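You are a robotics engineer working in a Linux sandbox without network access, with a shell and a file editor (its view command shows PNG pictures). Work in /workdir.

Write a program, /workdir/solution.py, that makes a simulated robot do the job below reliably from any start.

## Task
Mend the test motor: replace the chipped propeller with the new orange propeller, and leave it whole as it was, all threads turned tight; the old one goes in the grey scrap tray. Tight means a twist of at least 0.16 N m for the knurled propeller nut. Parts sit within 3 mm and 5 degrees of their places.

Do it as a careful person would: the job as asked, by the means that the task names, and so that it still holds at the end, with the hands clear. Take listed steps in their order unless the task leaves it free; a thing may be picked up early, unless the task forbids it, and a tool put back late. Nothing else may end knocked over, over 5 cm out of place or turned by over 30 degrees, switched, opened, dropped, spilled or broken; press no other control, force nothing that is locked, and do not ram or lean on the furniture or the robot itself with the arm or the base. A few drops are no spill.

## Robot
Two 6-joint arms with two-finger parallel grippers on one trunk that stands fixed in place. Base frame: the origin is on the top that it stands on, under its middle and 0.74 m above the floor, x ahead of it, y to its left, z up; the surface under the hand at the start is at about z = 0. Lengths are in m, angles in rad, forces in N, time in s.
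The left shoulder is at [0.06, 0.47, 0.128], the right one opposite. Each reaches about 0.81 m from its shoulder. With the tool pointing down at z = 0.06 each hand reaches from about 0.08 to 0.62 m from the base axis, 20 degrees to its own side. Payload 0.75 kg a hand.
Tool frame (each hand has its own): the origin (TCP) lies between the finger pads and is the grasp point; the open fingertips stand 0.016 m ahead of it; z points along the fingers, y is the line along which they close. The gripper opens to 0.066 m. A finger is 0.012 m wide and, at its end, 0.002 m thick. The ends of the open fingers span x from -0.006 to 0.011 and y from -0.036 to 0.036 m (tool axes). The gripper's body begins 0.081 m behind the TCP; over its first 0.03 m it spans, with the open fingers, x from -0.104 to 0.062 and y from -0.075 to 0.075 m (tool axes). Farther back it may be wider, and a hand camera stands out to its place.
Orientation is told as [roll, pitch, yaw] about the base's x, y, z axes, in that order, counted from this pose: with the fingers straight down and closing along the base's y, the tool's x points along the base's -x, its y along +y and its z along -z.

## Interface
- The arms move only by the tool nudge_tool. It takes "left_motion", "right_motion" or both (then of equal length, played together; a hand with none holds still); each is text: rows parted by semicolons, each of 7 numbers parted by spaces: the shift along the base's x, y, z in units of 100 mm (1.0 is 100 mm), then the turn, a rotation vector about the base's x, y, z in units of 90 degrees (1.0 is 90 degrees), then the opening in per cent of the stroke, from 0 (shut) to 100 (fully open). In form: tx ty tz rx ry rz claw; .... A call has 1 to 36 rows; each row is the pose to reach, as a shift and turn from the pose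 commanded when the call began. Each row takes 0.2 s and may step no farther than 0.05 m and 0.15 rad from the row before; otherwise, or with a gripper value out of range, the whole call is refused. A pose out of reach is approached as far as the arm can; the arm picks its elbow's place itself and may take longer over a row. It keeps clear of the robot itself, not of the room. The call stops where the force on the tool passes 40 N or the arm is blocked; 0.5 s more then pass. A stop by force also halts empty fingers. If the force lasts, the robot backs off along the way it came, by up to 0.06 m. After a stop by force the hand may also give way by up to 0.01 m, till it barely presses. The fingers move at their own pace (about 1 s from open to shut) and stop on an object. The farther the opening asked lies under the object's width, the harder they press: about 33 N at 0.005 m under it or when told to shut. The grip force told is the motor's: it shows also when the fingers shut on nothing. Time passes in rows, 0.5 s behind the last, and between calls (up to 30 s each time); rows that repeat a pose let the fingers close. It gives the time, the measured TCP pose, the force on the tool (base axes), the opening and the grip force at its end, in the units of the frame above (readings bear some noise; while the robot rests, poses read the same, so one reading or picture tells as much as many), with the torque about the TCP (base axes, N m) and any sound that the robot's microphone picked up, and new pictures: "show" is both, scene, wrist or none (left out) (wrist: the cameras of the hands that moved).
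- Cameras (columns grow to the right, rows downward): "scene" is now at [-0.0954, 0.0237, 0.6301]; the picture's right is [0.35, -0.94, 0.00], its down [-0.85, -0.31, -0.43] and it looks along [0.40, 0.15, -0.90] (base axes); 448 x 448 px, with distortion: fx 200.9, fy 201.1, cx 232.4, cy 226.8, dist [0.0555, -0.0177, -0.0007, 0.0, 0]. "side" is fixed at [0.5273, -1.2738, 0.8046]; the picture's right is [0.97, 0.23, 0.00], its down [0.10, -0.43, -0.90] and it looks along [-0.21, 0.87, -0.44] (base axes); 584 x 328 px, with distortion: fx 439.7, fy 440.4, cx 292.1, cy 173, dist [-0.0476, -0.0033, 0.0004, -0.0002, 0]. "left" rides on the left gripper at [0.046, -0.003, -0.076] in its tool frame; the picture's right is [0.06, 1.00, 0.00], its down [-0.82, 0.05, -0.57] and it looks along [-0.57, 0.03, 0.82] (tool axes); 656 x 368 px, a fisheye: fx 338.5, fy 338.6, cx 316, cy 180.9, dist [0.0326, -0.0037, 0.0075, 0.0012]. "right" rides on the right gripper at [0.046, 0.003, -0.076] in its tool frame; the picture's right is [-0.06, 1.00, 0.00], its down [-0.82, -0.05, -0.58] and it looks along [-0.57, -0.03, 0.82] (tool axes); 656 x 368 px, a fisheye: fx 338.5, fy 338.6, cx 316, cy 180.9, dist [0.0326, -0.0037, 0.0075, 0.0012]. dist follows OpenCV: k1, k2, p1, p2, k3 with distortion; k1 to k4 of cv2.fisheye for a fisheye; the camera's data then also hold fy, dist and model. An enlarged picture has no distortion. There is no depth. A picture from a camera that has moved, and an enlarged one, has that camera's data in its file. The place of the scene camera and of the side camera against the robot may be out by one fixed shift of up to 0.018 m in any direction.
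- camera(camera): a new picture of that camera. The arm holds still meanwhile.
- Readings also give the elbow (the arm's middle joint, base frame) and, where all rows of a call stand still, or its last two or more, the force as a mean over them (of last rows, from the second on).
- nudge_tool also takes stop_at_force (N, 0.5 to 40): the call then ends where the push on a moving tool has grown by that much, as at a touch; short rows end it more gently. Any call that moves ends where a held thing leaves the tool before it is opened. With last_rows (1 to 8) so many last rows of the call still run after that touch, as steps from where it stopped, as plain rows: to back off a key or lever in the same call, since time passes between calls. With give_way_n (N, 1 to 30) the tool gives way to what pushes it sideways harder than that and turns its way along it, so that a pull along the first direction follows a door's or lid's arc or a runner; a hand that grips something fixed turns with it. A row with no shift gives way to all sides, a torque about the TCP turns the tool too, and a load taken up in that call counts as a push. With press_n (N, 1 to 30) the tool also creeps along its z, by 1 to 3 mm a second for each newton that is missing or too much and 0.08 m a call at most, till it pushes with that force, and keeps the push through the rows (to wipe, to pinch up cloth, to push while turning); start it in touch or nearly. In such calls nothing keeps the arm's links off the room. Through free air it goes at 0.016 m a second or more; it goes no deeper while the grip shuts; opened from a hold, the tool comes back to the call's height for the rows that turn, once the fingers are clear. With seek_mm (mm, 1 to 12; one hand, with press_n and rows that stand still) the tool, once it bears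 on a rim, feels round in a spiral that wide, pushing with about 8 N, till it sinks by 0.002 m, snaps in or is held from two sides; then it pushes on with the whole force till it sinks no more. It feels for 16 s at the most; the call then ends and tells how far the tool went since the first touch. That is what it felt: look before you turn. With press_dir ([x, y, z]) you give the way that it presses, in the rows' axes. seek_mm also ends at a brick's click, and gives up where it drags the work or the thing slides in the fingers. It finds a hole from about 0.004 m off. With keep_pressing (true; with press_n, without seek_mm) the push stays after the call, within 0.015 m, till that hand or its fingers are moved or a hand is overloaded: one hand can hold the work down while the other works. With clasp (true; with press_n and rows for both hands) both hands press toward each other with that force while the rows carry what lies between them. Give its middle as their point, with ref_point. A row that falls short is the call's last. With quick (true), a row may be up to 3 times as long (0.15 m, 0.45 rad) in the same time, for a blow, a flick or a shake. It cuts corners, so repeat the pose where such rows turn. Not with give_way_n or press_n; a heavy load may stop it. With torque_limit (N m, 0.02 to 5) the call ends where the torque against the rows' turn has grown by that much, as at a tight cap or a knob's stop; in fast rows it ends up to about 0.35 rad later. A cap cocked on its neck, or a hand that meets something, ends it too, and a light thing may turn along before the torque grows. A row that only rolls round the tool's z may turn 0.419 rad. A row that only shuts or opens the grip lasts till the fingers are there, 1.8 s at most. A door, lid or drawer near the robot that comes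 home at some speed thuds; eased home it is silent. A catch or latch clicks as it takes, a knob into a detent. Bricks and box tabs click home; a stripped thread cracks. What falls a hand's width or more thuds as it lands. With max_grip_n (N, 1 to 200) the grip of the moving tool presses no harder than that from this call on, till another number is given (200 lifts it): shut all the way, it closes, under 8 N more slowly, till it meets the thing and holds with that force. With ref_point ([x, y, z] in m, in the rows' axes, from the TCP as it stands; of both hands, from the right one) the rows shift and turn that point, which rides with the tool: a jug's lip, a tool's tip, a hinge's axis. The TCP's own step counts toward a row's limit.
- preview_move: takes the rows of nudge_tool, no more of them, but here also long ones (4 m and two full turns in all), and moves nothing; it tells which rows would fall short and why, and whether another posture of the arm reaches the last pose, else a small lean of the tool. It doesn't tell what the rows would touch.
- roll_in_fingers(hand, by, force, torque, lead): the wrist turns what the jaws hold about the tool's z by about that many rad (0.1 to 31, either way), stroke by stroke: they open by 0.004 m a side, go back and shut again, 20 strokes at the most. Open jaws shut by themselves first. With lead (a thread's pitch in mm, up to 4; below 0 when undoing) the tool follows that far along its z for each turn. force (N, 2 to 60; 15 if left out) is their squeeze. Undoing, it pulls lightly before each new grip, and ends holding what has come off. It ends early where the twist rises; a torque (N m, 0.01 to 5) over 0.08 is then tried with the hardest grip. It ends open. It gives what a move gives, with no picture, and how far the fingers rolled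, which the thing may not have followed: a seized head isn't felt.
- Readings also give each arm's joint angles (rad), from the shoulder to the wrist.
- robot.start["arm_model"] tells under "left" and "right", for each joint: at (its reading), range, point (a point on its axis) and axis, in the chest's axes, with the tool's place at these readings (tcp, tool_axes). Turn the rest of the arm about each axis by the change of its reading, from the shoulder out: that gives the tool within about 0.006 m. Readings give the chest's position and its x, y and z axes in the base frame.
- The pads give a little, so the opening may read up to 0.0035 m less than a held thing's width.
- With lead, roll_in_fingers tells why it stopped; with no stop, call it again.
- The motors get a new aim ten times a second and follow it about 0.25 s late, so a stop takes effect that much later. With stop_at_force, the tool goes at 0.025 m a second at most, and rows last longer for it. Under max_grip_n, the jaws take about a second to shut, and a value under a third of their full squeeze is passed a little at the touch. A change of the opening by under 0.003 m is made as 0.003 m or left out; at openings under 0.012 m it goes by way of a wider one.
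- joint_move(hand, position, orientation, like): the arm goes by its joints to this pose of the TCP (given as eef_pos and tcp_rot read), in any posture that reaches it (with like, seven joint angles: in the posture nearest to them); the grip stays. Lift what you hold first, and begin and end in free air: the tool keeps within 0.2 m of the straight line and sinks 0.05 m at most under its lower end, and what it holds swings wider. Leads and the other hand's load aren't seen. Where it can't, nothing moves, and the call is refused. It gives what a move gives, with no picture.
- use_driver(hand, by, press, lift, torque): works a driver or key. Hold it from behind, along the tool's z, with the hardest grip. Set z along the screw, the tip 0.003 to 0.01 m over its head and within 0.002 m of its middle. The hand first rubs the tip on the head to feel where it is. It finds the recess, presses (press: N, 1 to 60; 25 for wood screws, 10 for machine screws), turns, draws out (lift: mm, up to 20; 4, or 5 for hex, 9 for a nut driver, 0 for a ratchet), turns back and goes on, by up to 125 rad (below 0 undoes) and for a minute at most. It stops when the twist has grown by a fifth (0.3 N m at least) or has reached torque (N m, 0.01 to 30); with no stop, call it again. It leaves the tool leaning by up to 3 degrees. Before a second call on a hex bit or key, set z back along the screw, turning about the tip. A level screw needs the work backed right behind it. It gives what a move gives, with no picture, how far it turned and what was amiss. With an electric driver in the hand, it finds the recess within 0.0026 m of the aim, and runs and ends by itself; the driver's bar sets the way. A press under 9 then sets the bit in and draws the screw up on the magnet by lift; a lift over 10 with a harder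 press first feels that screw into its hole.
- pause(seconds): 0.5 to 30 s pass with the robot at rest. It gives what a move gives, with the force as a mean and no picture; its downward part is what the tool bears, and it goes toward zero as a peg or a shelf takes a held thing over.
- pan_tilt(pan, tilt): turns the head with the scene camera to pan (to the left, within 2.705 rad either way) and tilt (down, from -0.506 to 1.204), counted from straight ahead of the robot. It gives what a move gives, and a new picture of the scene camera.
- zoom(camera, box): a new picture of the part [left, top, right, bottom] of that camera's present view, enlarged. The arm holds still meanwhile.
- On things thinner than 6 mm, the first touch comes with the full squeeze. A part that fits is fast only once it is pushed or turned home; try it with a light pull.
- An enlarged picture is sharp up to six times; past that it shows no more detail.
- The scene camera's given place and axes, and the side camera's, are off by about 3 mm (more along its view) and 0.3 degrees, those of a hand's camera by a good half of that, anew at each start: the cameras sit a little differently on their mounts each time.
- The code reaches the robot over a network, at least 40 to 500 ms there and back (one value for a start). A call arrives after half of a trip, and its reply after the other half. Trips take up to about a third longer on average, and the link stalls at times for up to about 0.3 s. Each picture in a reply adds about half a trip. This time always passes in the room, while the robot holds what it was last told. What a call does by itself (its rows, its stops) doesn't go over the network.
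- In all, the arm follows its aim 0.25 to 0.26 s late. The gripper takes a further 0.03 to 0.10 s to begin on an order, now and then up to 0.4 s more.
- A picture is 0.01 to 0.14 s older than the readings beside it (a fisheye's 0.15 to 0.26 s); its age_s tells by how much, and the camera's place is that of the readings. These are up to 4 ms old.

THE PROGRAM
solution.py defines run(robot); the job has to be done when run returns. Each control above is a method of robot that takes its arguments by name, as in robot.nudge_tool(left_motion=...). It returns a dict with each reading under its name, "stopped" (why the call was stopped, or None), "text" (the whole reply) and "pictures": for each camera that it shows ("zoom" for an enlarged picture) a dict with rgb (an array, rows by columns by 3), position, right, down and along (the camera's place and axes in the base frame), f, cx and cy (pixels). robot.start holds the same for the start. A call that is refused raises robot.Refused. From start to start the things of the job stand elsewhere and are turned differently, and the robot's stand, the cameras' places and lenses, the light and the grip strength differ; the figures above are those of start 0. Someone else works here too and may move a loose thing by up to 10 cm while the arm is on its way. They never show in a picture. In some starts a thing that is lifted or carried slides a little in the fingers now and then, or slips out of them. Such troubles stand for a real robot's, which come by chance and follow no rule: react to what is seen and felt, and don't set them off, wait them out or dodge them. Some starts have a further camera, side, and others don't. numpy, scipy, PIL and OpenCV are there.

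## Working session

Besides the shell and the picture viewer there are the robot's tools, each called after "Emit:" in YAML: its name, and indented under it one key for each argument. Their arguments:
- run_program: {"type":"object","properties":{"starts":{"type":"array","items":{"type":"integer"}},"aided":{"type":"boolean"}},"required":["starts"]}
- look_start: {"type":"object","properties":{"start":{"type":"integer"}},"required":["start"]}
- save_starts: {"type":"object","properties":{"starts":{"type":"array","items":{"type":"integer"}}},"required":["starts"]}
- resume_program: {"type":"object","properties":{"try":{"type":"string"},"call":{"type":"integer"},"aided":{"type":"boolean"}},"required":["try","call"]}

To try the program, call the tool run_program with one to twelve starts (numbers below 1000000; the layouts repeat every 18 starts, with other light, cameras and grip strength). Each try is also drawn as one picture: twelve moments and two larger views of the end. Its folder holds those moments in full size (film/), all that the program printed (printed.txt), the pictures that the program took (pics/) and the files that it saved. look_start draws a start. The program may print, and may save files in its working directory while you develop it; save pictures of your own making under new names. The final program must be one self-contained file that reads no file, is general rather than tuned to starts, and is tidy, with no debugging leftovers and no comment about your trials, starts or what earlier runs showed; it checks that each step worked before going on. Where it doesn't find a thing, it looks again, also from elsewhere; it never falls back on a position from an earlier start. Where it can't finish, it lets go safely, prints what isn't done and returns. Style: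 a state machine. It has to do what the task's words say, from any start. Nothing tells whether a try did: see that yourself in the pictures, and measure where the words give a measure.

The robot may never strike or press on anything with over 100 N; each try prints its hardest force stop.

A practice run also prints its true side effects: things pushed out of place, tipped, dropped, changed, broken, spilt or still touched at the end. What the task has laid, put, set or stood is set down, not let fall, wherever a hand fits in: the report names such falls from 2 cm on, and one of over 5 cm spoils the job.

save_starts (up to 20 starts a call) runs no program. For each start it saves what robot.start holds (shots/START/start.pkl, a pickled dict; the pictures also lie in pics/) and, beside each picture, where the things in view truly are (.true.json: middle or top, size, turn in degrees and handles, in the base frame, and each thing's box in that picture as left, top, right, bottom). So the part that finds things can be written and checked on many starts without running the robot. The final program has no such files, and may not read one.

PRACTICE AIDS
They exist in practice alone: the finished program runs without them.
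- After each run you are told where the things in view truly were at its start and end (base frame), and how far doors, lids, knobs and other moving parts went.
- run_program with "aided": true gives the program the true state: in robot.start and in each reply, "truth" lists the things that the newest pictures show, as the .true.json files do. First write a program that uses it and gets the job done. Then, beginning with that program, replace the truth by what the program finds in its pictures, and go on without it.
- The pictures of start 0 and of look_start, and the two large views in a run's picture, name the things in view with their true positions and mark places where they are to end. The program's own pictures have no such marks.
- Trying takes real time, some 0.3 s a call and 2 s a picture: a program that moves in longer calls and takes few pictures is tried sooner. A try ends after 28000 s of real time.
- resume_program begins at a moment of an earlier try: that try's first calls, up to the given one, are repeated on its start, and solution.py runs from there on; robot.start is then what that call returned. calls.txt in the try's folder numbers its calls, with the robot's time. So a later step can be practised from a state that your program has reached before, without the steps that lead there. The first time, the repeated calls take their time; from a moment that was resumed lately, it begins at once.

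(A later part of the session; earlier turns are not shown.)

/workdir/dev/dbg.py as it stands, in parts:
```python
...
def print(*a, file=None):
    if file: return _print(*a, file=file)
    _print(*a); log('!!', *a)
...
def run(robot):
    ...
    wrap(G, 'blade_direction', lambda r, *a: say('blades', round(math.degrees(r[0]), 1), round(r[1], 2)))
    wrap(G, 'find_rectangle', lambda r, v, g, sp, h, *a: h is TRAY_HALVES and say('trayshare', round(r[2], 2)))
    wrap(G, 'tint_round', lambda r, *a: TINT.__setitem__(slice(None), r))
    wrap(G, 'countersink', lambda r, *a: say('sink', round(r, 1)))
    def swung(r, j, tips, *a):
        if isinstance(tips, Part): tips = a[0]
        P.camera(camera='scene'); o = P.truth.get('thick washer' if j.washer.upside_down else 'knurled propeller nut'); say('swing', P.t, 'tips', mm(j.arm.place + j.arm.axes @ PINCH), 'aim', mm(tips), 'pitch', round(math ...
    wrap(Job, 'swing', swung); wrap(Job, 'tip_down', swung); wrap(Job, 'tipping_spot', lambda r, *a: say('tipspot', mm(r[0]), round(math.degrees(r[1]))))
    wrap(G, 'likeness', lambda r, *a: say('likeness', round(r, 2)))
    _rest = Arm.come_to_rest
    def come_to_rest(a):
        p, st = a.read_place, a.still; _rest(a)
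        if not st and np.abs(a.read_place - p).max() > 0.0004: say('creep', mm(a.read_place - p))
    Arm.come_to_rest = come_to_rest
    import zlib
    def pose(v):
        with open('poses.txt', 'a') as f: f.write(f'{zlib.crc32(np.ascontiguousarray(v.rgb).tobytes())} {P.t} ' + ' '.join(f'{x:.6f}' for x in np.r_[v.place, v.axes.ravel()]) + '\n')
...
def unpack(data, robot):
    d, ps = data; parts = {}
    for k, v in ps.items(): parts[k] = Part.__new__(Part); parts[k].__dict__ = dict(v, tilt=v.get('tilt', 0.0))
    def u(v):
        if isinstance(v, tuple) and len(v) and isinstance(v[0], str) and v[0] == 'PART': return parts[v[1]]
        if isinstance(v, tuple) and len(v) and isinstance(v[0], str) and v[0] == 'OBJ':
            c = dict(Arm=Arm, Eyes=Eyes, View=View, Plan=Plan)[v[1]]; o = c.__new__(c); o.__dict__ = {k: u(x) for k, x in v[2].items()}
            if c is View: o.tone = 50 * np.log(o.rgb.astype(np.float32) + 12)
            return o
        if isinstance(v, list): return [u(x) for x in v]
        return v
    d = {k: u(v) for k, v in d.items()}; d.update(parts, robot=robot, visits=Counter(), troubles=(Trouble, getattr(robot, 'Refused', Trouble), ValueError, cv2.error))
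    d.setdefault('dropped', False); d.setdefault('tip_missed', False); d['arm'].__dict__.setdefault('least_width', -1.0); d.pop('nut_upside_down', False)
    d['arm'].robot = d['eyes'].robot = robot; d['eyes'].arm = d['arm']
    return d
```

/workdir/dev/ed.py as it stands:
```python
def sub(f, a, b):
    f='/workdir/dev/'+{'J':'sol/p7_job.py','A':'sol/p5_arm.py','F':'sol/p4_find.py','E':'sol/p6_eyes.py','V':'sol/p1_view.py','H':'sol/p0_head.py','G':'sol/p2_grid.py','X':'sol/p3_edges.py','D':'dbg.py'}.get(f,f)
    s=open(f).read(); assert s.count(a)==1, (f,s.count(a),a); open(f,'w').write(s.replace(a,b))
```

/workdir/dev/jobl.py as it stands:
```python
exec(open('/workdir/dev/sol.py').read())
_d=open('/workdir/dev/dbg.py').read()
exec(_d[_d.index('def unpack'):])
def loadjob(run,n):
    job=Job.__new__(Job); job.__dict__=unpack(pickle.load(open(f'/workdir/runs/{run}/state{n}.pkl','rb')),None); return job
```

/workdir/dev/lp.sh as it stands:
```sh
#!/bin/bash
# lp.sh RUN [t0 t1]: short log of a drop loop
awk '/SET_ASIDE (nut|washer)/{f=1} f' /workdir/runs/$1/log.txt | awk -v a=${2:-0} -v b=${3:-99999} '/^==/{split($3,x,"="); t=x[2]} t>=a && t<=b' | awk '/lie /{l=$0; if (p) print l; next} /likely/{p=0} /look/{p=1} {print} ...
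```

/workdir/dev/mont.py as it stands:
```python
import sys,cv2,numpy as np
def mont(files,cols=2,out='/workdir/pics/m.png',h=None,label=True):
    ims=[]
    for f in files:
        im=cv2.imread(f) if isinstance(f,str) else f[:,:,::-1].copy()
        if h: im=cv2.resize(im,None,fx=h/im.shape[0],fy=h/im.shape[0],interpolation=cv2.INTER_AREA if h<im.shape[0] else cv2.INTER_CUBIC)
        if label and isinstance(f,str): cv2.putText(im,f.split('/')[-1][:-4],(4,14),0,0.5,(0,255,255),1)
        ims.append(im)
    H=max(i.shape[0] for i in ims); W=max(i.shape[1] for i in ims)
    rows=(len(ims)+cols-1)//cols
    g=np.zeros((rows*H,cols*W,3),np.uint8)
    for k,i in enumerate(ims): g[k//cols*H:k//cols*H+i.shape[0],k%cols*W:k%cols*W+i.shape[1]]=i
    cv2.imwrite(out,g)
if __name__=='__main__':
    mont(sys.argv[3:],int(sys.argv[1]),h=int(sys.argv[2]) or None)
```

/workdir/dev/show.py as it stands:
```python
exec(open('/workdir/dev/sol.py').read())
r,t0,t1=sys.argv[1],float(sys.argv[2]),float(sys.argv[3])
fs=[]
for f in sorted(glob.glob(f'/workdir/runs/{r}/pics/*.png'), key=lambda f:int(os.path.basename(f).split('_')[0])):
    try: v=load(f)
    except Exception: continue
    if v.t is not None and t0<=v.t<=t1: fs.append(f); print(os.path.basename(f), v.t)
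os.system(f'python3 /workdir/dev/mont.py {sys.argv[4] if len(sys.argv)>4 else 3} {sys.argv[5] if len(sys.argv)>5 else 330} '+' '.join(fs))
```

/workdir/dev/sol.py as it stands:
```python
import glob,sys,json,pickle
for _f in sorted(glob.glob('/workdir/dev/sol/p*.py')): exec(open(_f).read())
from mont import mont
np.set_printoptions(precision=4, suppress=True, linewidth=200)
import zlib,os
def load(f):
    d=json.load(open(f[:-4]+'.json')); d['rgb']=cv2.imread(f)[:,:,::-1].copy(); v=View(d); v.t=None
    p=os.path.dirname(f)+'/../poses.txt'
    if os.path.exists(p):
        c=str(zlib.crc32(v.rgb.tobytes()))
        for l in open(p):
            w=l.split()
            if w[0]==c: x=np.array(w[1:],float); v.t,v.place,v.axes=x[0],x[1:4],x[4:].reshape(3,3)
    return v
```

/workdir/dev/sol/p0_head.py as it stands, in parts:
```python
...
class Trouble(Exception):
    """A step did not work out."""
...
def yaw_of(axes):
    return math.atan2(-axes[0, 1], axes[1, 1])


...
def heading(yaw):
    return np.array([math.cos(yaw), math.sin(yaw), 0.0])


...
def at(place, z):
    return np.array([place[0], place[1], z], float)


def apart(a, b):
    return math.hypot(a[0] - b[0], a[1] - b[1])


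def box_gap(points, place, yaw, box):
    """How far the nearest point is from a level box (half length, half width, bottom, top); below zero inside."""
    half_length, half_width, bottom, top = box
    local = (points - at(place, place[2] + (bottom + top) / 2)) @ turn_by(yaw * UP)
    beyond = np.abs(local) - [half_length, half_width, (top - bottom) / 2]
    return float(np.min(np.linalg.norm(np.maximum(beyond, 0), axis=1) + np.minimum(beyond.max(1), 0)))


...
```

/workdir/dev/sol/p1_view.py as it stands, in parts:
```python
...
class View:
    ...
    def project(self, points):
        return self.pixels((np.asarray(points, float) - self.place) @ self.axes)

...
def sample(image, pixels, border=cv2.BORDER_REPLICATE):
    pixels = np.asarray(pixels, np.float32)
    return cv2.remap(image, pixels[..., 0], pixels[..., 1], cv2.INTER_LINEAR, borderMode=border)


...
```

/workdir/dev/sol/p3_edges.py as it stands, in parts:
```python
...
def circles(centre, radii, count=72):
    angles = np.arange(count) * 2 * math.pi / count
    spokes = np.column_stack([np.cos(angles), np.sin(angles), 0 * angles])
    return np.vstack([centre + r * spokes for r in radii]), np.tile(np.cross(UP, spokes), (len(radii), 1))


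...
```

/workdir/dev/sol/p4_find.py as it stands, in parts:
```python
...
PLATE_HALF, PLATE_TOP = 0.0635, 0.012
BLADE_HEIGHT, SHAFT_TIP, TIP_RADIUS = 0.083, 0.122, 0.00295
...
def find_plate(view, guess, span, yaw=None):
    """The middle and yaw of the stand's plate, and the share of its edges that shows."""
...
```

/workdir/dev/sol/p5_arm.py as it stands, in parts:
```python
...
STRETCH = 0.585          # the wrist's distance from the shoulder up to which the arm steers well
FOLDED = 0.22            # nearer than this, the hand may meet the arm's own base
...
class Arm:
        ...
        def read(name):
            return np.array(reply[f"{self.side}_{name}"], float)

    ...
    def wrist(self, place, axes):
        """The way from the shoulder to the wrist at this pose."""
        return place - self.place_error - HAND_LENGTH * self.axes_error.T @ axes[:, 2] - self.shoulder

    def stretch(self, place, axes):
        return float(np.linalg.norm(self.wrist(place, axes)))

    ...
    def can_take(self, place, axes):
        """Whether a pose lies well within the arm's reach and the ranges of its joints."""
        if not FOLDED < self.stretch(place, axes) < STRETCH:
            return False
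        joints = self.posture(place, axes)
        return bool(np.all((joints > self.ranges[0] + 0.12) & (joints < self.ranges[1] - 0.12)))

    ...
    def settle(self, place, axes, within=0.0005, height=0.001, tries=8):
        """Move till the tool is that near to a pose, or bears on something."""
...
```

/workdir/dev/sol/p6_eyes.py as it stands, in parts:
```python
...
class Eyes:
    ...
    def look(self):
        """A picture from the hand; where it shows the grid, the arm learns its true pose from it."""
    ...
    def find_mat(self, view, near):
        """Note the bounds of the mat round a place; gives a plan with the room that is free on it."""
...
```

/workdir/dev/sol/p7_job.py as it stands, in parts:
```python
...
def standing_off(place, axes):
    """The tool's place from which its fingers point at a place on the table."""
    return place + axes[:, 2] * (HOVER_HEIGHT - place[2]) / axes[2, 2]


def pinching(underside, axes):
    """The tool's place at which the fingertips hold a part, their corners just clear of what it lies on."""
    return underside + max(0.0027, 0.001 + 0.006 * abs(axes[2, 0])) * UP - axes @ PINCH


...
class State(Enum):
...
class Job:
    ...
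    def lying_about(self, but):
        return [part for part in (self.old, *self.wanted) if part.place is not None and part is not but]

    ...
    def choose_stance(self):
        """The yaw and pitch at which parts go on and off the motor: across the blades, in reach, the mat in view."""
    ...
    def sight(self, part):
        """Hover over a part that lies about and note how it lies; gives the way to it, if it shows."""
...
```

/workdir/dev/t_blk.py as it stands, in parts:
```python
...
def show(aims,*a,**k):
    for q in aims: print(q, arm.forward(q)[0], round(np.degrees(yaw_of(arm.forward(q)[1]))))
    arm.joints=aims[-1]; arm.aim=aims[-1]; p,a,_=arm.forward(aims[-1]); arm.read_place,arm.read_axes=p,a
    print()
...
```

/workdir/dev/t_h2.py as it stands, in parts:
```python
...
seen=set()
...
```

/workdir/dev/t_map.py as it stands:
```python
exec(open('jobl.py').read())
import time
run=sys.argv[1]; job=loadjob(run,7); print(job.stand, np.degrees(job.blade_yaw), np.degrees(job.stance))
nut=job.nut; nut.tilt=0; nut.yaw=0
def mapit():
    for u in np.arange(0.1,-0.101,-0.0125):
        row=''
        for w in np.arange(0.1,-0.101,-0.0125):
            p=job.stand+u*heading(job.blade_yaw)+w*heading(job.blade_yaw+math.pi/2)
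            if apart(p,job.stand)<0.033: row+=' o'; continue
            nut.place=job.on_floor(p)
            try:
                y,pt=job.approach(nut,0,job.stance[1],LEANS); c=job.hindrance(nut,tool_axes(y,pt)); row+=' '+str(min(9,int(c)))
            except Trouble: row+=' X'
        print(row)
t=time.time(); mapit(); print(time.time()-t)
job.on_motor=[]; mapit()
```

View /workdir/pics/m.png

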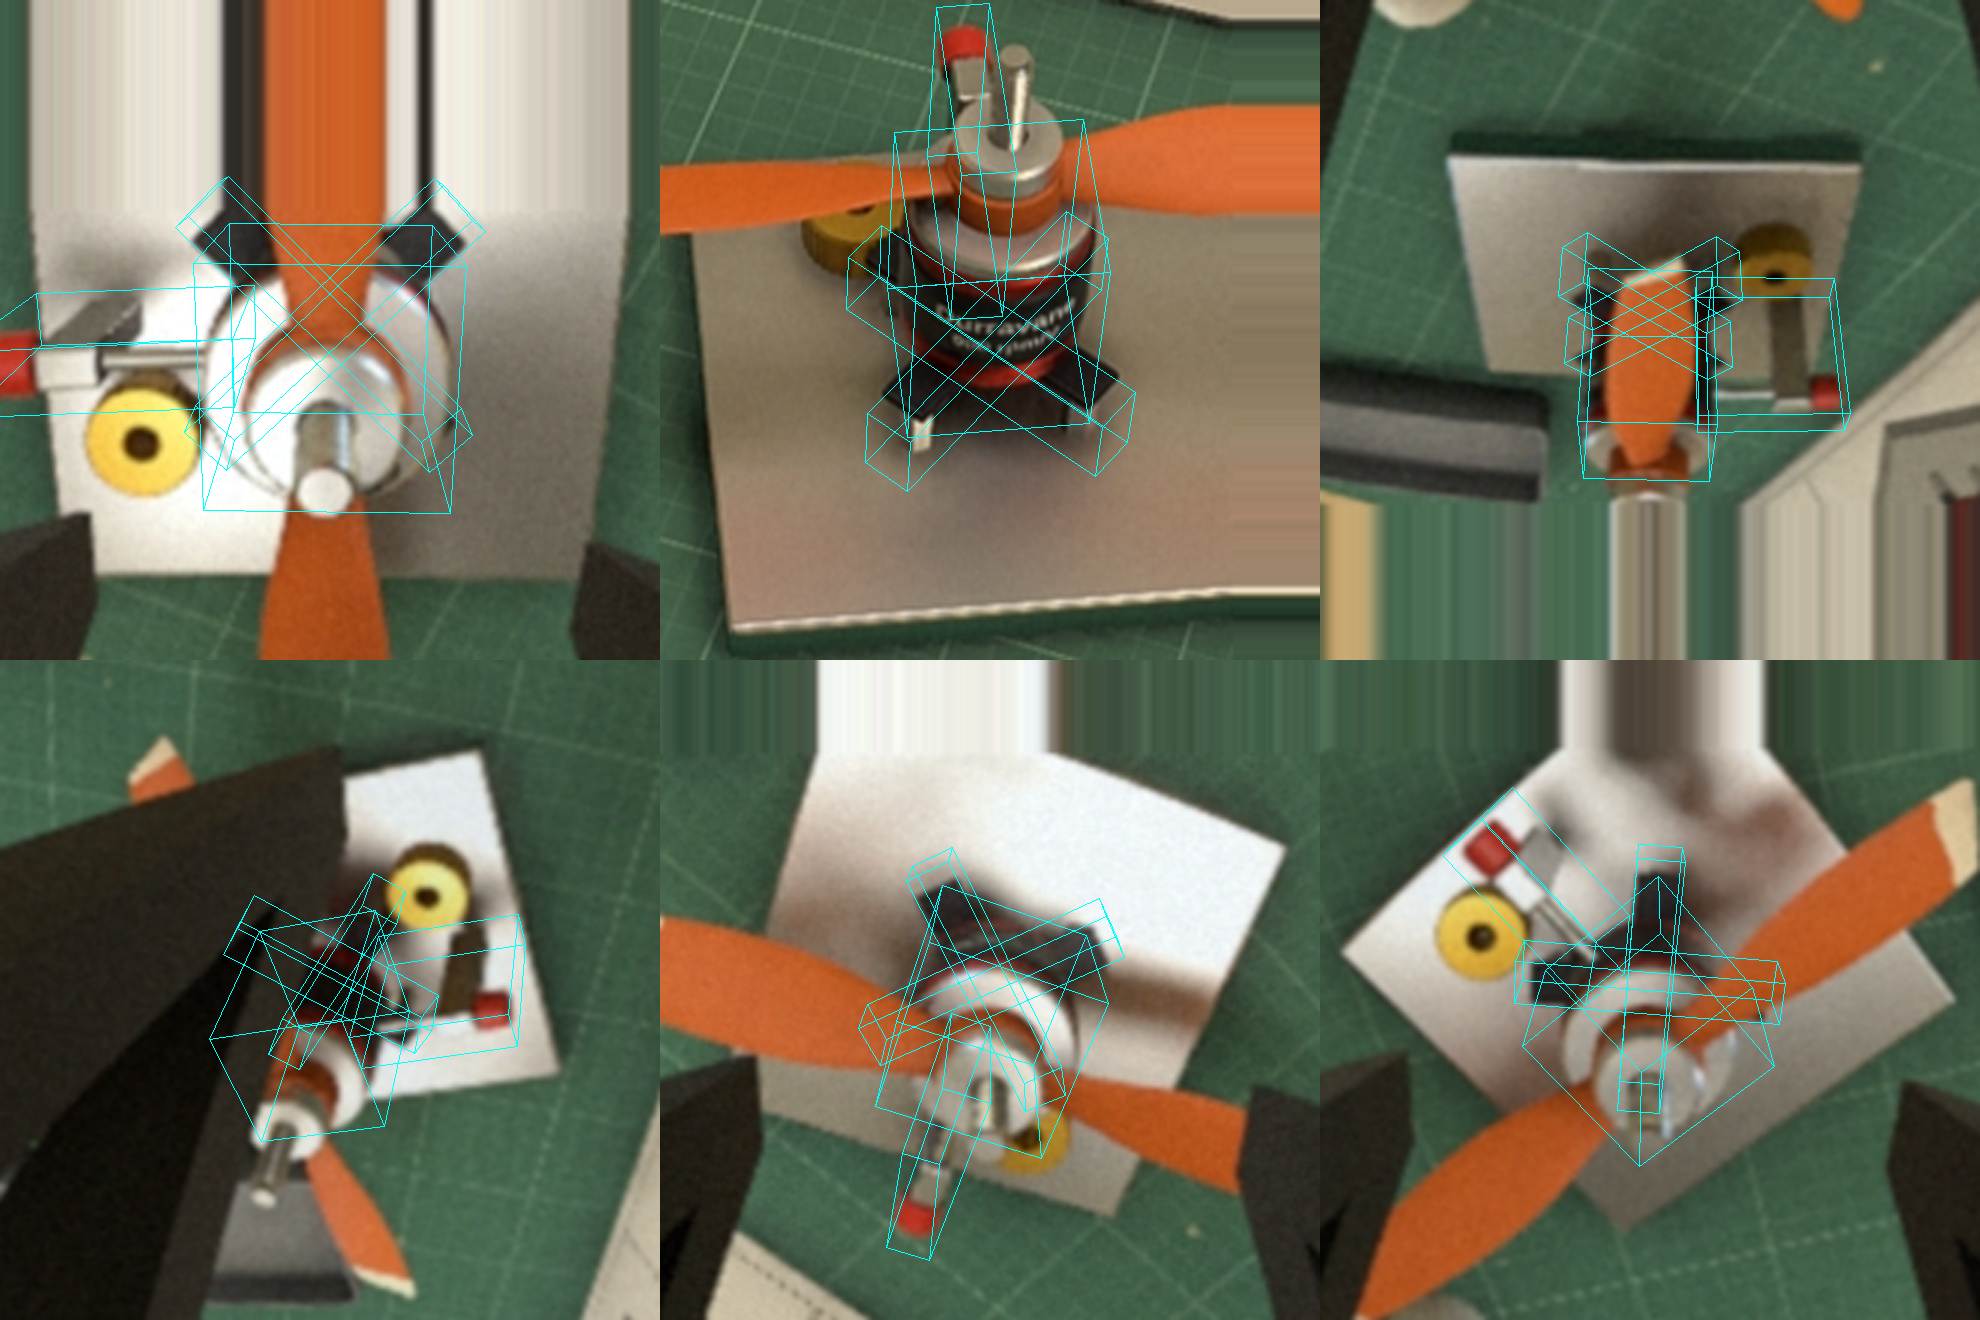

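```bash
cd /workdir/dev; cat > e26.py <<'E'
from ed import sub
sub('F', '''def greyness(rgb):''', '''def redness(rgb):
    r, g, b = cv2.split(cv2.GaussianBlur(rgb.astype(np.float32), (0, 0), 0.7) + 4)
    return ((r > 2 * g) & (g < 1.25 * b) & (r > 60)).astype(np.float32)


def greyness(rgb):''')
sub('F', '''def blade_points(yaw, radii):''', '''def find_lock(view, stand, yaw):
    """The side of the stand on which the red knob of the motor's lock shows; both sides, if it doesn't show."""
    sides = yaw + np.array([-1, 1]) * math.pi / 2
    knobs = [circles(at(stand + 0.057 * heading(side), 0.057), [0.002, 0.005])[0] for side in sides]
    red = sample(redness(view.rgb), view.project(knobs)).mean(1)
    return sides[red >= red.max() - 0.05]


def blade_points(yaw, radii):''')
sub('J', '''PLATE_BOX = PLATE_HALF, PLATE_HALF, 0, PLATE_TOP
MOTOR_BOXES = [(0.035, 0.035, 0, 0.08), (0.015, 0.075, 0, 0.065), (0.014, 0.014, 0, SHAFT_TIP)]
BLADES_BOX = 0.116, 0.013, 0.076, 0.09
''', '''PLATE_BOX = PLATE_HALF, PLATE_HALF, 0, PLATE_TOP
MOTOR_BOXES = [(0.021, 0.021, 0, 0.078), (0.014, 0.014, 0, SHAFT_TIP)]
FEET_BOX, LOCK_BOX = (0.033, 0.006, 0, 0.029), (0.023, 0.007, 0, 0.064)
BLADES_BOX, UNDER_BLADES = (0.116, 0.013, 0.076, 0.09), (0.095, 0.038, -1, 1)
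TRUNK_BOX = 0.07, 0.07, 0, 0.7
''')
sub('J', '''        motor += [(self.stand, propeller.yaw, BLADES_BOX) for propeller in self.on_motor[:1]]
        return rims + motor + [(other.place, other.yaw, other.box) for other in self.lying_about(part)]
''', '''        motor += [(self.stand, self.blade_yaw + turn, FEET_BOX) for turn in (-math.pi / 4, math.pi / 4)]
        motor += [(self.stand + 0.04 * heading(side), side, LOCK_BOX) for side in self.lock_sides]
        motor += [(self.stand, propeller.yaw, BLADES_BOX) for propeller in self.on_motor[:1]]
        loose = [(other.place, other.yaw, other.box) for other in self.lying_about(part)]
        return rims + motor + loose + [(self.eyes.head_shift, 0.0, TRUNK_BOX)]
''')
sub('J', "        if gap < -0.005:\n", "        if gap < -0.004:\n")
sub('J', '''        return arm.can_take(pinching(place, axes), axes) and arm.stretch(standing_off(place, axes), axes) > FOLDED
''', '''        stretch = arm.stretch(standing_off(place, axes), axes)
        return FOLDED < stretch < STRETCH + 0.05 and arm.can_take(pinching(place, axes), axes)
''')
sub('J', '''        self.stand = self.blade_yaw = self.stance = self.plan = self.tray = None
''', '''        self.stand = self.blade_yaw = self.lock_sides = self.stance = self.plan = self.tray = None
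''')
sub('J', '''        place, yaw, share = find_plate(eyes.look(), self.stand, 0.08)
''', '''        near = eyes.look()
        place, yaw, share = find_plate(near, self.stand, 0.08)
''')
sub('J', '''        self.plan = eyes.find_mat(view, self.stand)
        self.choose_stance()
        if self.tray is None:
''', '''        self.plan, self.lock_sides = eyes.find_mat(view, self.stand), find_lock(near, self.stand, self.blade_yaw)
        self.choose_stance()
        if self.tray is None:
''')
sub('J', '''        stripping = self.old in self.on_motor or self.crooked or any(part.upside_down for part in self.on_motor)
        if not self.surveyed:
            return State.SURVEY, None
        if self.lost:
            return State.SEARCH, self.lost
''', '''        if not self.surveyed:
            return State.SURVEY, None
        if self.lost:
            return State.SEARCH, self.lost
        hemmed = [part for part in self.lying_about(self.held) if self.under_blades(part.place, self.blade_yaw)]
        stripping = hemmed or self.crooked or any(part is self.old or part.upside_down for part in self.on_motor)
''')
sub('J', '''            return (State.SET_ASIDE if stripping or self.awkward else State.PUT_ON), self.held
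        if stripping:
            top = self.on_motor[-1]
            return (State.UNSCREW if top is self.nut and self.nut_state != "free" else State.TAKE_OFF), top
''', '''            due = self.held is self.wanted[len(self.on_motor)] and not stripping and not self.awkward
            return (State.PUT_ON if due else State.SET_ASIDE), self.held
        if stripping and self.on_motor:
            top = self.on_motor[-1]
            return (State.UNSCREW if top is self.nut and self.nut_state != "free" else State.TAKE_OFF), top
        if hemmed:
            return State.PICK_UP, hemmed[0]
''')
sub('J', '''    def in_tray(self, place):''', '''    def under_blades(self, place, yaw):
        return box_gap(at(place, 0)[None], self.stand, yaw, UNDER_BLADES) < 0

    def in_tray(self, place):''')
sub('J', '''        part.place = place
        try:
            return self.sight(part) is not None
''', '''        """Take a closer look at a part's likely place, unless that has to wait till the propeller is off."""
        part.place = place
        if self.on_motor and any(self.under_blades(place, yaw) for yaw in (self.blade_yaw, self.on_motor[0].yaw)):
            return True
        try:
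            return self.sight(part) is not None
''')
sub('J', '''            part.balked += (yaw_of(axes),)
            raise Trouble("the fingers met something")
        arm.settle(place, axes, within=0.0008)
''', '''            if arm.place[2] - place[2] > 0.005 * bool(part.tilt):
                part.balked += (yaw_of(axes),)
                raise Trouble("the fingers met something")
            place = at(place, arm.place[2] + 0.001)
        arm.settle(place, axes, within=0.0008)
''')
sub('J', '''        found, twins = [], [other for other in self.lying_about(part) if other.tint == part.tint]
''', '''        found, hubs = [], [other.place for other in self.lying_about(part) if other.has_blades]
''')
sub('J', "all(apart(seen.place, twin.place) > 0.02 for twin in twins)", "all(apart(seen.place, hub) > 0.02 for hub in hubs)")
sub('A', "wrist[:2] *= max(1.0, min(*np.hypot(*ends.T[:2]), 0.3) / np.hypot(*wrist[:2]))", "wrist[:2] *= max(1.0, min([1 - t, t] @ np.hypot(*ends.T[:2]), 0.3) / np.hypot(*wrist[:2]))")
E
python3 e26.py; awk 'length>120{print FILENAME": "FNR}' sol/*.py
sed -i "s/d.setdefault('dropped', False);/d.setdefault('dropped', False); d.setdefault('lock_sides', [d['blade_yaw'] - math.pi \/ 2] if d['blade_yaw'] else None);/" dbg.py
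sed -i "s/    wrap(G, 'likeness'/    wrap(G, 'find_lock', lambda r, *a: say('lock', np.degrees(r)))\n    wrap(G, 'likeness'/" dbg.py
python3 t_map.py 060_start10
cat > t_lock.py <<'E'
exec(open('jobl.py').read())
for run in sys.argv[1:]:
    run=os.path.basename(run)
    try: job=loadjob(run,2)
    except Exception as e: continue
    vs=[load(f) for f in sorted(glob.glob(f'/workdir/runs/{run}/pics/*.png'), key=lambda f:int(os.path.basename(f).split('_')[0]))[:12] if 'left' in f]
    vs=[v for v in vs if v.t is not None]
    if vs: print(run,round(math.degrees(job.blade_yaw)),np.degrees(find_lock(vs[0],job.stand,job.blade_yaw)-job.blade_yaw),end='; ')
E
python3 t_lock.py ../runs/05[3-8]_start* ../runs/060_start*
```

```text
[0.3605 0.1118 0.    ] 113.98963850755142 [111.1248   0.    ]
 0 0 0 0 1 0 1 0 0 0 0 0 0 0 0 0 0
 0 0 1 1 1 1 1 1 0 0 0 0 0 1 0 0 0
 0 0 0 0 2 4 X 3 4 4 4 4 0 0 0 0 0
 0 0 0 0 0 0 0 0 1 0 0 0 0 0 0 0 0
 0 0 0 0 0 0 0 4 X 3 1 0 0 0 1 1 0
 0 0 0 0 0 0 0 4 X 4 3 1 0 0 2 1 1
 0 0 0 0 0 0 1 o o o X X 1 0 2 2 1
 0 0 0 0 0 0 o o o o o X 4 0 2 2 0
 0 0 0 0 0 0 o o o o o X X 3 2 2 1
 0 0 0 0 0 0 o o o o o X 5 0 2 2 2
 0 0 0 0 0 0 1 o o o X X 5 0 2 2 2
 0 0 0 0 0 0 0 4 X 3 X X 3 0 3 2 2
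 0 0 0 0 0 0 0 3 X 3 4 3 1 0 2 2 2
 0 0 1 1 1 1 0 0 3 3 0 1 0 0 2 2 2
 1 1 2 3 2 5 X X X X X 4 6 2 2 2 2
 3 2 3 2 3 2 3 3 4 5 4 4 4 2 2 2 2
 0 1 2 2 3 1 0 0 0 0 1 1 1 1 2 2 2
143.09250140190125
 0 0 0 0 0 0 0 0 0 0 0 0 0 0 0 0 0
 0 0 0 0 0 0 0 0 0 0 0 0 0 0 0 0 0
 0 0 0 0 0 0 0 0 0 0 0 0 0 0 0 0 0
 0 0 0 0 0 0 0 0 0 0 0 0 0 0 0 0 0
 0 0 0 0 0 0 0 0 0 0 0 0 0 0 1 1 0
 0 0 0 0 0 0 0 0 0 0 0 0 0 0 2 1 1
 0 0 0 0 0 0 0 o o o 1 0 0 0 2 2 1
 0 0 0 0 0 0 o o o o o X 3 0 2 2 0
 0 0 0 0 0 0 o o o o o X X 3 2 2 1
 0 0 0 0 0 0 o o o o o X 5 0 2 2 2
 0 0 0 0 0 0 0 o o o 5 3 1 0 2 2 2
 0 0 0 0 0 0 0 1 1 1 1 1 1 0 3 2 2
 0 0 0 0 0 0 0 0 1 1 1 0 0 0 2 2 2
 0 0 0 0 0 0 0 0 0 0 0 0 0 0 2 2 2
 1 1 1 1 0 1 1 0 0 1 4 2 2 2 2 2 2
 3 2 3 2 1 0 0 1 0 0 0 1 1 1 1 2 2
 0 1 1 2 2 1 0 0 0 0 0 0 1 1 1 2 2
054_start143 34 [-90.]; 054_start144 50 [-90.]; 054_start145 67 [-90.]; 054_start146 136 [-90.]; 054_start147 94 [-90.]; 054_start148 92 [-90.  90.]; 054_start149 98 [-90.]; 054_start150 73 [-90.]; 054_start151 155 [-90.]; 054_start152 116 [-90.]; 054_start153 82 [-90.]; 054_start154 114 [-90.]; 055_start155 109 [-90.]; 055_start156 88 [-90.]; 055_start157 83 [-90.]; 055_start158 70 [-90.]; 055_start159 113 [-90.]; 055_start160 90 [-90.]; 055_start161 34 [-90.]; 055_start163 66 [-90.]; 055_start165 94 [-90.]; 055_start167 98 [-90.]; 057_start0 50 [-90.]; 057_start1 67 [-90.]; 057_start2 136 [-90.]; 057_start3 94 [-90.]; 057_start4 92 [-90.]; 057_start5 98 [-90.]; 058_start2 136 [-90.]; 058_start5 98 [-90.]; 058_start6 73 [-90.]; 058_start7 155 [-90.]; 058_start8 116 [-90.]; 058_start9 82 [-90.]; 060_start10 114 [-90.]; 060_start11 109 [-90.]; 060_start12 88 [-90.]; 060_start13 83 [-90.]; 060_start14 70 [-90.]; 060_start15 113 [-90.]; 060_start5 98 [-90.]; 060_start7 155 [-90.]; 
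```

```bash
cd /workdir/dev; python3 - <<'E'
from ed import sub
sub('J', "due = self.held is self.wanted[len(self.on_motor)] and not stripping and not self.awkward", "due = not stripping and not self.awkward and self.held is self.wanted[len(self.on_motor)]")
E
for s in 13 14 15 7; do echo; ./lp.sh 060_start$s | grep -vE "approach|likely|AFTER|cannot get" | cut -c1-100 | uniq | head -44; done
```

```text
== 6 t=208.6 SET_ASIDE nut [knurlnut [327. 128. 136.] 17 0]
!! SET_ASIDE (nut): DROPPED
== 7 t=221.5 SEARCH nut [knurlnut [363. 165. 19.] 148 180]
!! SEARCH (nut): it cannot be found
== 8 t=368.2 SEARCH nut [knurlnut [363. 165. 19.] 148 180]
== 9 t=492.6 PICK_UP nut [knurlnut [363. 165. 19.] 148 180]
== 10 t=512.6 TURN_OVER nut [knurlnut [411. 193. 174.] 148 180]
== 11 t=663.2 PICK_UP nut [knurlnut [222. 26. 7.] -11 0]
!! PICK_UP (nut): it is not where it was
== 12 t=671.7 SEARCH nut [knurlnut [222. 26. 7.] -11 0]
== 13 t=697.1 PICK_UP nut [knurlnut [222. 26. 7.] -11 0]
== 14 t=715.6 SET_ASIDE nut [knurlnut [223. 26. 171.] -11 0]
!! SET_ASIDE (nut): DROPPED
== 15 t=728.4 SEARCH nut [knurlnut [371. 540. 13.] -143 90]
== 16 t=778.7 PICK_UP nut [knurlnut [371. 540. 13.] -143 90]
== 17 t=799.4 LAY_FLAT nut [knurlnut [373. 501. 174.] -141 90]
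== 18 t=854.9 PICK_UP nut [knurlnut [231. 15. 13.] -26 90]
== 19 t=883.1 LAY_FLAT nut [knurlnut [235. 14. 171.] -24 90]
== 20 t=922.0 PICK_UP nut [knurlnut [226. 25. 7.] -166 180]
== 21 t=942.3 SET_ASIDE nut [knurlnut [227. 23. 171.] -165 180]
!! SET_ASIDE (nut): DROPPED
== 22 t=956.5 SEARCH nut [knurlnut [450. 47. 7.] 15 180]
== 23 t=1025.1 PICK_UP nut [knurlnut [450. 47. 7.] 15 180]
== 24 t=1043.0 TURN_OVER nut [knurlnut [454. 44. 172.] 15 166]
== 25 t=1169.6 PICK_UP nut [knurlnut [225. 23. 7.] 54 0]
== 26 t=1189.3 SET_ASIDE nut [knurlnut [226. 23. 171.] 55 0]
!! SET_ASIDE (nut): DROPPED
== 27 t=1203.5 SEARCH nut [knurlnut [354. 10. 13.] 125 90]
== 28 t=1271.4 PICK_UP nut [knurlnut [354. 10. 13.] 125 90]
!! PICK_UP (nut): the fingers met something
== 29 t=1305.7 PICK_UP nut [knurlnut [355. 9. 13.] 125 90]
== 30 t=1334.0 LAY_FLAT nut [knurlnut [357. 8. 167.] 121 88]
== 31 t=1375.6 PICK_UP nut [knurlnut [240. 18. 7.] 172 0]
== 32 t=1396.8 SET_ASIDE nut [knurlnut [240. 18. 168.] 174 0]
!! SET_ASIDE (nut): DROPPED
== 33 t=1410.8 SEARCH nut [knurlnut [326. 129. 112.] -100 0]
== 34 t=1415.9 TAKE_OFF nut [knurlnut [326. 129. 112.] -100 0]
== 35 t=1429.1 SET_ASIDE nut [knurlnut [328. 130. 136.] -98 1]
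!! SET_ASIDE (nut): DROPPED
== 36 t=1441.7 SEARCH nut [knurlnut [219. 126. 7.] -79 0]
== 37 t=1495.5 PICK_UP nut [knurlnut [219. 126. 7.] -79 0]
== 38 t=1512.8 SET_ASIDE nut [knurlnut [222. 125. 173.] -78 0]

== 6 t=238.4 SET_ASIDE nut [knurlnut [412. 73. 135.] -24 0]
!! SET_ASIDE (nut): DROPPED
== 7 t=253.3 SEARCH nut [knurlnut [347. 44. 19.] -39 0]
== 8 t=289.5 PICK_UP nut [knurlnut [347. 44. 19.] -39 0]
== 9 t=316.8 SET_ASIDE nut [knurlnut [295. 23. 173.] -39 0]
== 10 t=338.2 PICK_UP nut [knurlnut [266. 3. 7.] -62 0]
== 11 t=365.5 SET_ASIDE nut [knurlnut [267. 7. 169.] -61 1]
!! SET_ASIDE (nut): DROPPED
== 12 t=384.7 SEARCH nut [knurlnut [499. 143. 7.] 5 180]
== 13 t=428.1 PICK_UP nut [knurlnut [499. 143. 7.] 5 180]
== 14 t=454.1 TURN_OVER nut [knurlnut [502. 145. 177.] 6 171]
== 15 t=597.9 PICK_UP nut [knurlnut [225. 44. 7.] 42 0]
== 16 t=624.5 SET_ASIDE nut [knurlnut [223. 46. 170.] 43 0]
!! SET_ASIDE (nut): DROPPED
== 17 t=641.2 SEARCH nut [knurlnut [510. 128. 13.] -149 90]
== 18 t=685.4 PICK_UP nut [knurlnut [510. 128. 13.] -149 90]
!! PICK_UP (nut): the fingers met something
== 19 t=708.1 PICK_UP nut [knurlnut [510. 128. 13.] -149 90]
== 20 t=745.5 LAY_FLAT nut [knurlnut [518. 136. 178.] -143 77]
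== 21 t=779.4 PICK_UP nut [knurlnut [307. 327. 14.] -56 127]
== 22 t=813.3 TURN_OVER nut [knurlnut [310. 341. 173.] -65 179]
== 23 t=933.6 PICK_UP nut [knurlnut [311. 332. 7.] 111 0]
!! PICK_UP (nut): it is not where it was
== 24 t=956.2 SEARCH nut [knurlnut [395. 308. 7.] 109 0]
== 25 t=984.9 PICK_UP nut [knurlnut [395. 308. 7.] 109 0]
== 26 t=1008.9 SET_ASIDE nut [knurlnut [396. 309. 172.] 110 0]
!! SET_ASIDE (nut): DROPPED
== 27 t=1023.4 SEARCH nut [knurlnut [388. 29. 19.] 118 0]
== 28 t=1058.2 PICK_UP nut [knurlnut [388. 29. 19.] 118 0]
== 29 t=1083.2 SET_ASIDE nut [knurlnut [392. 29. 177.] 118 13]
== 30 t=1105.3 PICK_UP nut [knurlnut [265. 7. 7.] -152 0]
== 31 t=1134.8 SET_ASIDE nut [knurlnut [263. 12. 170.] -151 0]
!! SET_ASIDE (nut): DROPPED
== 32 t=1153.6 SEARCH nut [knurlnut [436. 117. 19.] 59 0]
== 33 t=1258.9 PICK_UP nut [knurlnut [436. 117. 19.] 59 0]
== 34 t=1282.3 SET_ASIDE nut [knurlnut [453. 153. 171.] 60 0]
== 35 t=1305.9 PICK_UP nut [knurlnut [264. 8. 7.] -167 0]
== 36 t=1331.4 SET_ASIDE nut [knurlnut [263. 11. 172.] -165 0]
!! SET_ASIDE (nut): DROPPED
== 37 t=1349.9 SEARCH nut [knurlnut [432. 130. 19.] 57 0]
== 38 t=1390.9 PICK_UP nut [knurlnut [432. 130. 19.] 57 0]
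!! PICK_UP (nut): it is not where it was
== 39 t=1397.6 SEARCH nut [knurlnut [432. 130. 19.] 57 0]

== 6 t=239.0 SET_ASIDE nut [knurlnut [381. 98. 135.] 39 0] 
!! SET_ASIDE (nut): DROPPED
== 7 t=252.9 SEARCH nut [knurlnut [370. 43. 19.] -168 0] 
== 8 t=332.2 PICK_UP nut [knurlnut [370. 43. 19.] -168 0] 
== 9 t=369.3 SET_ASIDE nut [knurlnut [371. 41. 173.] -167 16] 
== 10 t=390.6 PICK_UP nut [knurlnut [455. 307. 7.] 125 0] 
== 11 t=417.0 SET_ASIDE nut [knurlnut [454. 306. 171.] 125 0] 
!! SET_ASIDE (nut): DROPPED
== 12 t=439.2 SEARCH nut [knurlnut [428. 208. 13.] -23 90] 
== 13 t=477.7 PICK_UP nut [knurlnut [428. 208. 13.] -23 90] 
== 14 t=501.6 LAY_FLAT nut [knurlnut [426. 208. 171.] -26 90] 
== 15 t=556.8 PICK_UP nut [knurlnut [240. 2. 7.] -44 0] 
== 16 t=583.2 SET_ASIDE nut [knurlnut [239. 2. 172.] -45 0] 
!! SET_ASIDE (nut): DROPPED
== 17 t=598.1 SEARCH nut [knurlnut [387. -10. 7.] 163 180] 
== 18 t=669.6 PICK_UP nut [knurlnut [387. -10. 7.] 163 180] 
== 19 t=697.2 TURN_OVER nut [knurlnut [388. -13. 177.] 162 167] 
== 20 t=857.0 PICK_UP nut [knurlnut [241. 1. 7.] -141 0] 
== 21 t=881.4 SET_ASIDE nut [knurlnut [242. 0. 172.] -141 0] 
!! SET_ASIDE (nut): DROPPED
== 22 t=898.2 SEARCH nut [knurlnut [409. 168. 19.] -10 0] 
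== 23 t=933.9 PICK_UP nut [knurlnut [409. 168. 19.] -10 0] 
== 24 t=958.2 TURN_OVER nut [knurlnut [406. 204. 173.] -10 0] 
!! TURN_OVER (nut): it is not where it was
== 25 t=1013.4 SEARCH nut [knurlnut [250. 52. 7.] 49 0] 
== 26 t=1054.0 PICK_UP nut [knurlnut [250. 52. 7.] 49 0] 
== 27 t=1076.6 SET_ASIDE nut [knurlnut [250. 50. 171.] 49 0] 
!! SET_ASIDE (nut): DROPPED
== 28 t=1091.9 SEARCH nut [knurlnut [418. 59. 19.] -20 0] 
== 29 t=1164.3 PICK_UP nut [knurlnut [418. 59. 19.] -20 0] 
== 30 t=1171.1 PICK_UP nut [knurlnut [418. 59. 19.] -20 0] 
== 31 t=1172.8 PICK_UP nut [knurlnut [418. 59. 19.] -20 0] 
== 32 t=1172.8 PICK_UP nut [knurlnut [418. 59. 19.] -20 0] 
== 33 t=1172.8 PICK_UP nut [knurlnut [418. 59. 19.] -20 0] 
== 34 t=1172.8 PICK_UP nut [knurlnut [418. 59. 19.] -20 0] 
== 35 t=1172.8 PICK_UP nut [knurlnut [418. 59. 19.] -20 0] 
== 36 t=1172.8 PICK_UP nut [knurlnut [418. 59. 19.] -20 0] 
== 37 t=1172.8 PICK_UP nut [knurlnut [418. 59. 19.] -20 0] 
== 38 t=1172.8 PICK_UP nut [knurlnut [418. 59. 19.] -20 0] 
== 39 t=1172.8 PICK_UP nut [knurlnut [418. 59. 19.] -20 0] 
!! Not done: the new propeller is not on the motor; the nut is not on the motor; the spinner is not 

== 6 t=184.9 SET_ASIDE nut [knurlnut [313. 144. 135.] 86 0]
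!! SET_ASIDE (nut): DROPPED
== 7 t=197.0 SEARCH nut [knurlnut [342. -22. 13.] -95 90]
== 8 t=266.1 PICK_UP nut [knurlnut [342. -22. 13.] -95 90]
== 9 t=285.8 LAY_FLAT nut [knurlnut [345. -27. 169.] -88 84]
== 10 t=311.3 PICK_UP nut [knurlnut [193. 206. 7.] -22 0]
== 11 t=334.9 SET_ASIDE nut [knurlnut [199. 209. 174.] -20 2]
!! SET_ASIDE (nut): DROPPED
== 12 t=352.9 SEARCH nut [knurlnut [337. 185. 67.] 142 1]
!! SEARCH (nut): it cannot be found
== 13 t=505.2 SEARCH nut [knurlnut [337. 185. 67.] 142 1]
== 14 t=664.2 PICK_UP nut [knurlnut [337. 185. 67.] 142 1]
!! PICK_UP (nut): it is not where it was
== 15 t=668.4 SEARCH nut [knurlnut [337. 185. 67.] 142 1]
== 16 t=829.9 PICK_UP nut [knurlnut [337. 185. 67.] 142 1]
!! PICK_UP (nut): it is not where it was
== 17 t=834.1 SEARCH nut [knurlnut [337. 185. 67.] 142 1]
```

```bash
cd /workdir/dev; grep -E "^== |tray " ../runs/060_start13/log.txt | cut -c1-44 | awk '/tray/{print p; print} {p=$0}' | grep -v trayshare; awk '/^== 28/,/^== 31/' ../runs/060_start13/log.txt | grep -vE "creep|blades" | cut -c1-130; python3 show.py 060_start13 1271 1376 4 300 >/dev/null
```

```text
== 1 t=0.0 SURVEY  
    tray [243.7 -72.6  22. ] 17.3
== 7 t=221.5 SEARCH nut [motorsta [326. 129.
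    tray [243.7 -72.6  22. ] 17.2
== 15 t=728.4 SEARCH nut [motorsta [326. 129
    tray [243.7 -72.5  22. ] 17.3
== 22 t=956.5 SEARCH nut [motorsta [326. 129
    tray [243.7 -72.6  22. ] 17.1
== 27 t=1203.5 SEARCH nut [motorsta [326. 12
    tray [244.1 -74.   22. ] 16.4
== 36 t=1441.7 SEARCH nut [motorsta [326. 13
    tray [273.7 -97.6  22. ] 84.3
== 28 t=1271.4 PICK_UP nut [motorsta [326. 129.  61.] -97 0] [orangpro [274. 304.   6.] 30 0] [whitecon [490. 242.  24.] 173 0] [c
    approach [321.3   5.    0. ] [89.8 11.5]
    look 1274.3 True [-36.3  -9.5   2.5] [-1.6 -0.9  6.1] tcp [317.3 -54.5 149.5]
    find nut [321.5   4.6  14. ] d [ 0.3 -0.4  0. ] 0.46
    lie nut [320.5   7.    0. ] 32 89 0.63
    find nut [320.3   5.9  14. ] d [-0.2 -1.  -0. ] 0.37
    lie nut [320.5   6.   -0. ] 35 89 0.83
    approach [320.5   6.   -0. ] [305.1   0. ]
    look 1287.9 True [-34.  -11.1   0.9] [-0.6 -2.3  6. ] tcp [325.    2.   56.3]
    find nut [321.9  -0.9  14. ] d [ 1.4 -6.9  0. ] 0.4
    lie nut [321.2   4.7   0. ] 34 92 0.95
    settle 1290.4 [-0.8  0.5 -1.3]
    slide 1301.8 False [-0.5  0.8 -1.6] z 29.6 F [ 7.5 -9.5 13.4]
!! PICK_UP (nut): the fingers met something
== 29 t=1305.7 PICK_UP nut [motorsta [326. 129.  61.] -97 0] [orangpro [274. 304.   6.] 30 0] [whitecon [490. 242.  24.] 173 0] [c
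    approach [320.5   6.   -0. ] [214.3 -34.4]
    look 1313.1 True [-36.9 -14.    3.1] [-4.  -2.9  4.2] tcp [256.9 -38.8 156.1]
    find nut [323.1   3.6  14. ] d [ 2.6 -2.4 -0. ] 0.53
    lie nut [322.1   3.6  -0. ] 32 89 0.74
    find nut [322.8   3.1  14. ] d [ 0.7 -0.5 -0. ] 0.4
    lie nut [321.8   3.3  -0. ] 35 89 0.89
    approach [321.8   3.3  -0. ] [215.4 -34.4]
    look 1319.5 True [-36.8 -13.7   1.7] [-3.7 -3.8  3.6] tcp [312.1  -5.   52.2]
    find nut [320.1   3.2  14. ] d [-1.7 -0.1  0. ] 0.37
    lie nut [322.1   3.8   0. ] 34 88 0.84
    settle 1321.1 [-0.1  1.2 -1.4]
    slide 1324.5 True [-0.3 -0.8  1.6] z 24.6 F [ 2.  -6.9  1.4]
    settle 1325.3 [-0.1  0.4 -0.1]
    grip 1331.2 0.0 27.1 tcp [316.1  -1.6  25.2] F [-1.9  2.7  0.8]
== 30 t=1334.0 LAY_FLAT nut [motorsta [326. 129.  61.] -97 0] [orangpro [274. 304.   6.] 30 0] [whitecon [490. 242.  24.] 173 0] [
    tipspot [217.  17.   0.] 338
    look 1349.8 True [-44.2 -12.2   2.5] [-4.6  1.9  1.9] tcp [208.6  18.8  61. ]
    swing 1352.5 tips [215.7  10.1  36. ] aim [217.  17.  25.] pitch 51 F [-1.4 -4.4 12.4] NU (1352.5, array([247.,  13.,  38.]), 
    slide 1370.6 False [ -0.2   1.1 -29.6] z 49.1 F [-1.4  5.7 13.2]
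    grip 1371.8 38.0 38.2 tcp [206.4  20.6  48.4] F [ 0.5 -0.2 -0.8]
    swing 1371.8 tips [216.9  16.3  34.9] aim [217.  17.   0.] pitch 50 F [ 0.5 -0.2 -0.8] NU (1371.8, array([240.,  18.,   7.]), 
== 31 t=1375.6 PICK_UP nut [motorsta [326. 129.  61.] -97 0] [orangpro [274. 304.   6.] 30 0] [whitecon [490. 242.  24.] 173 0] [c
```

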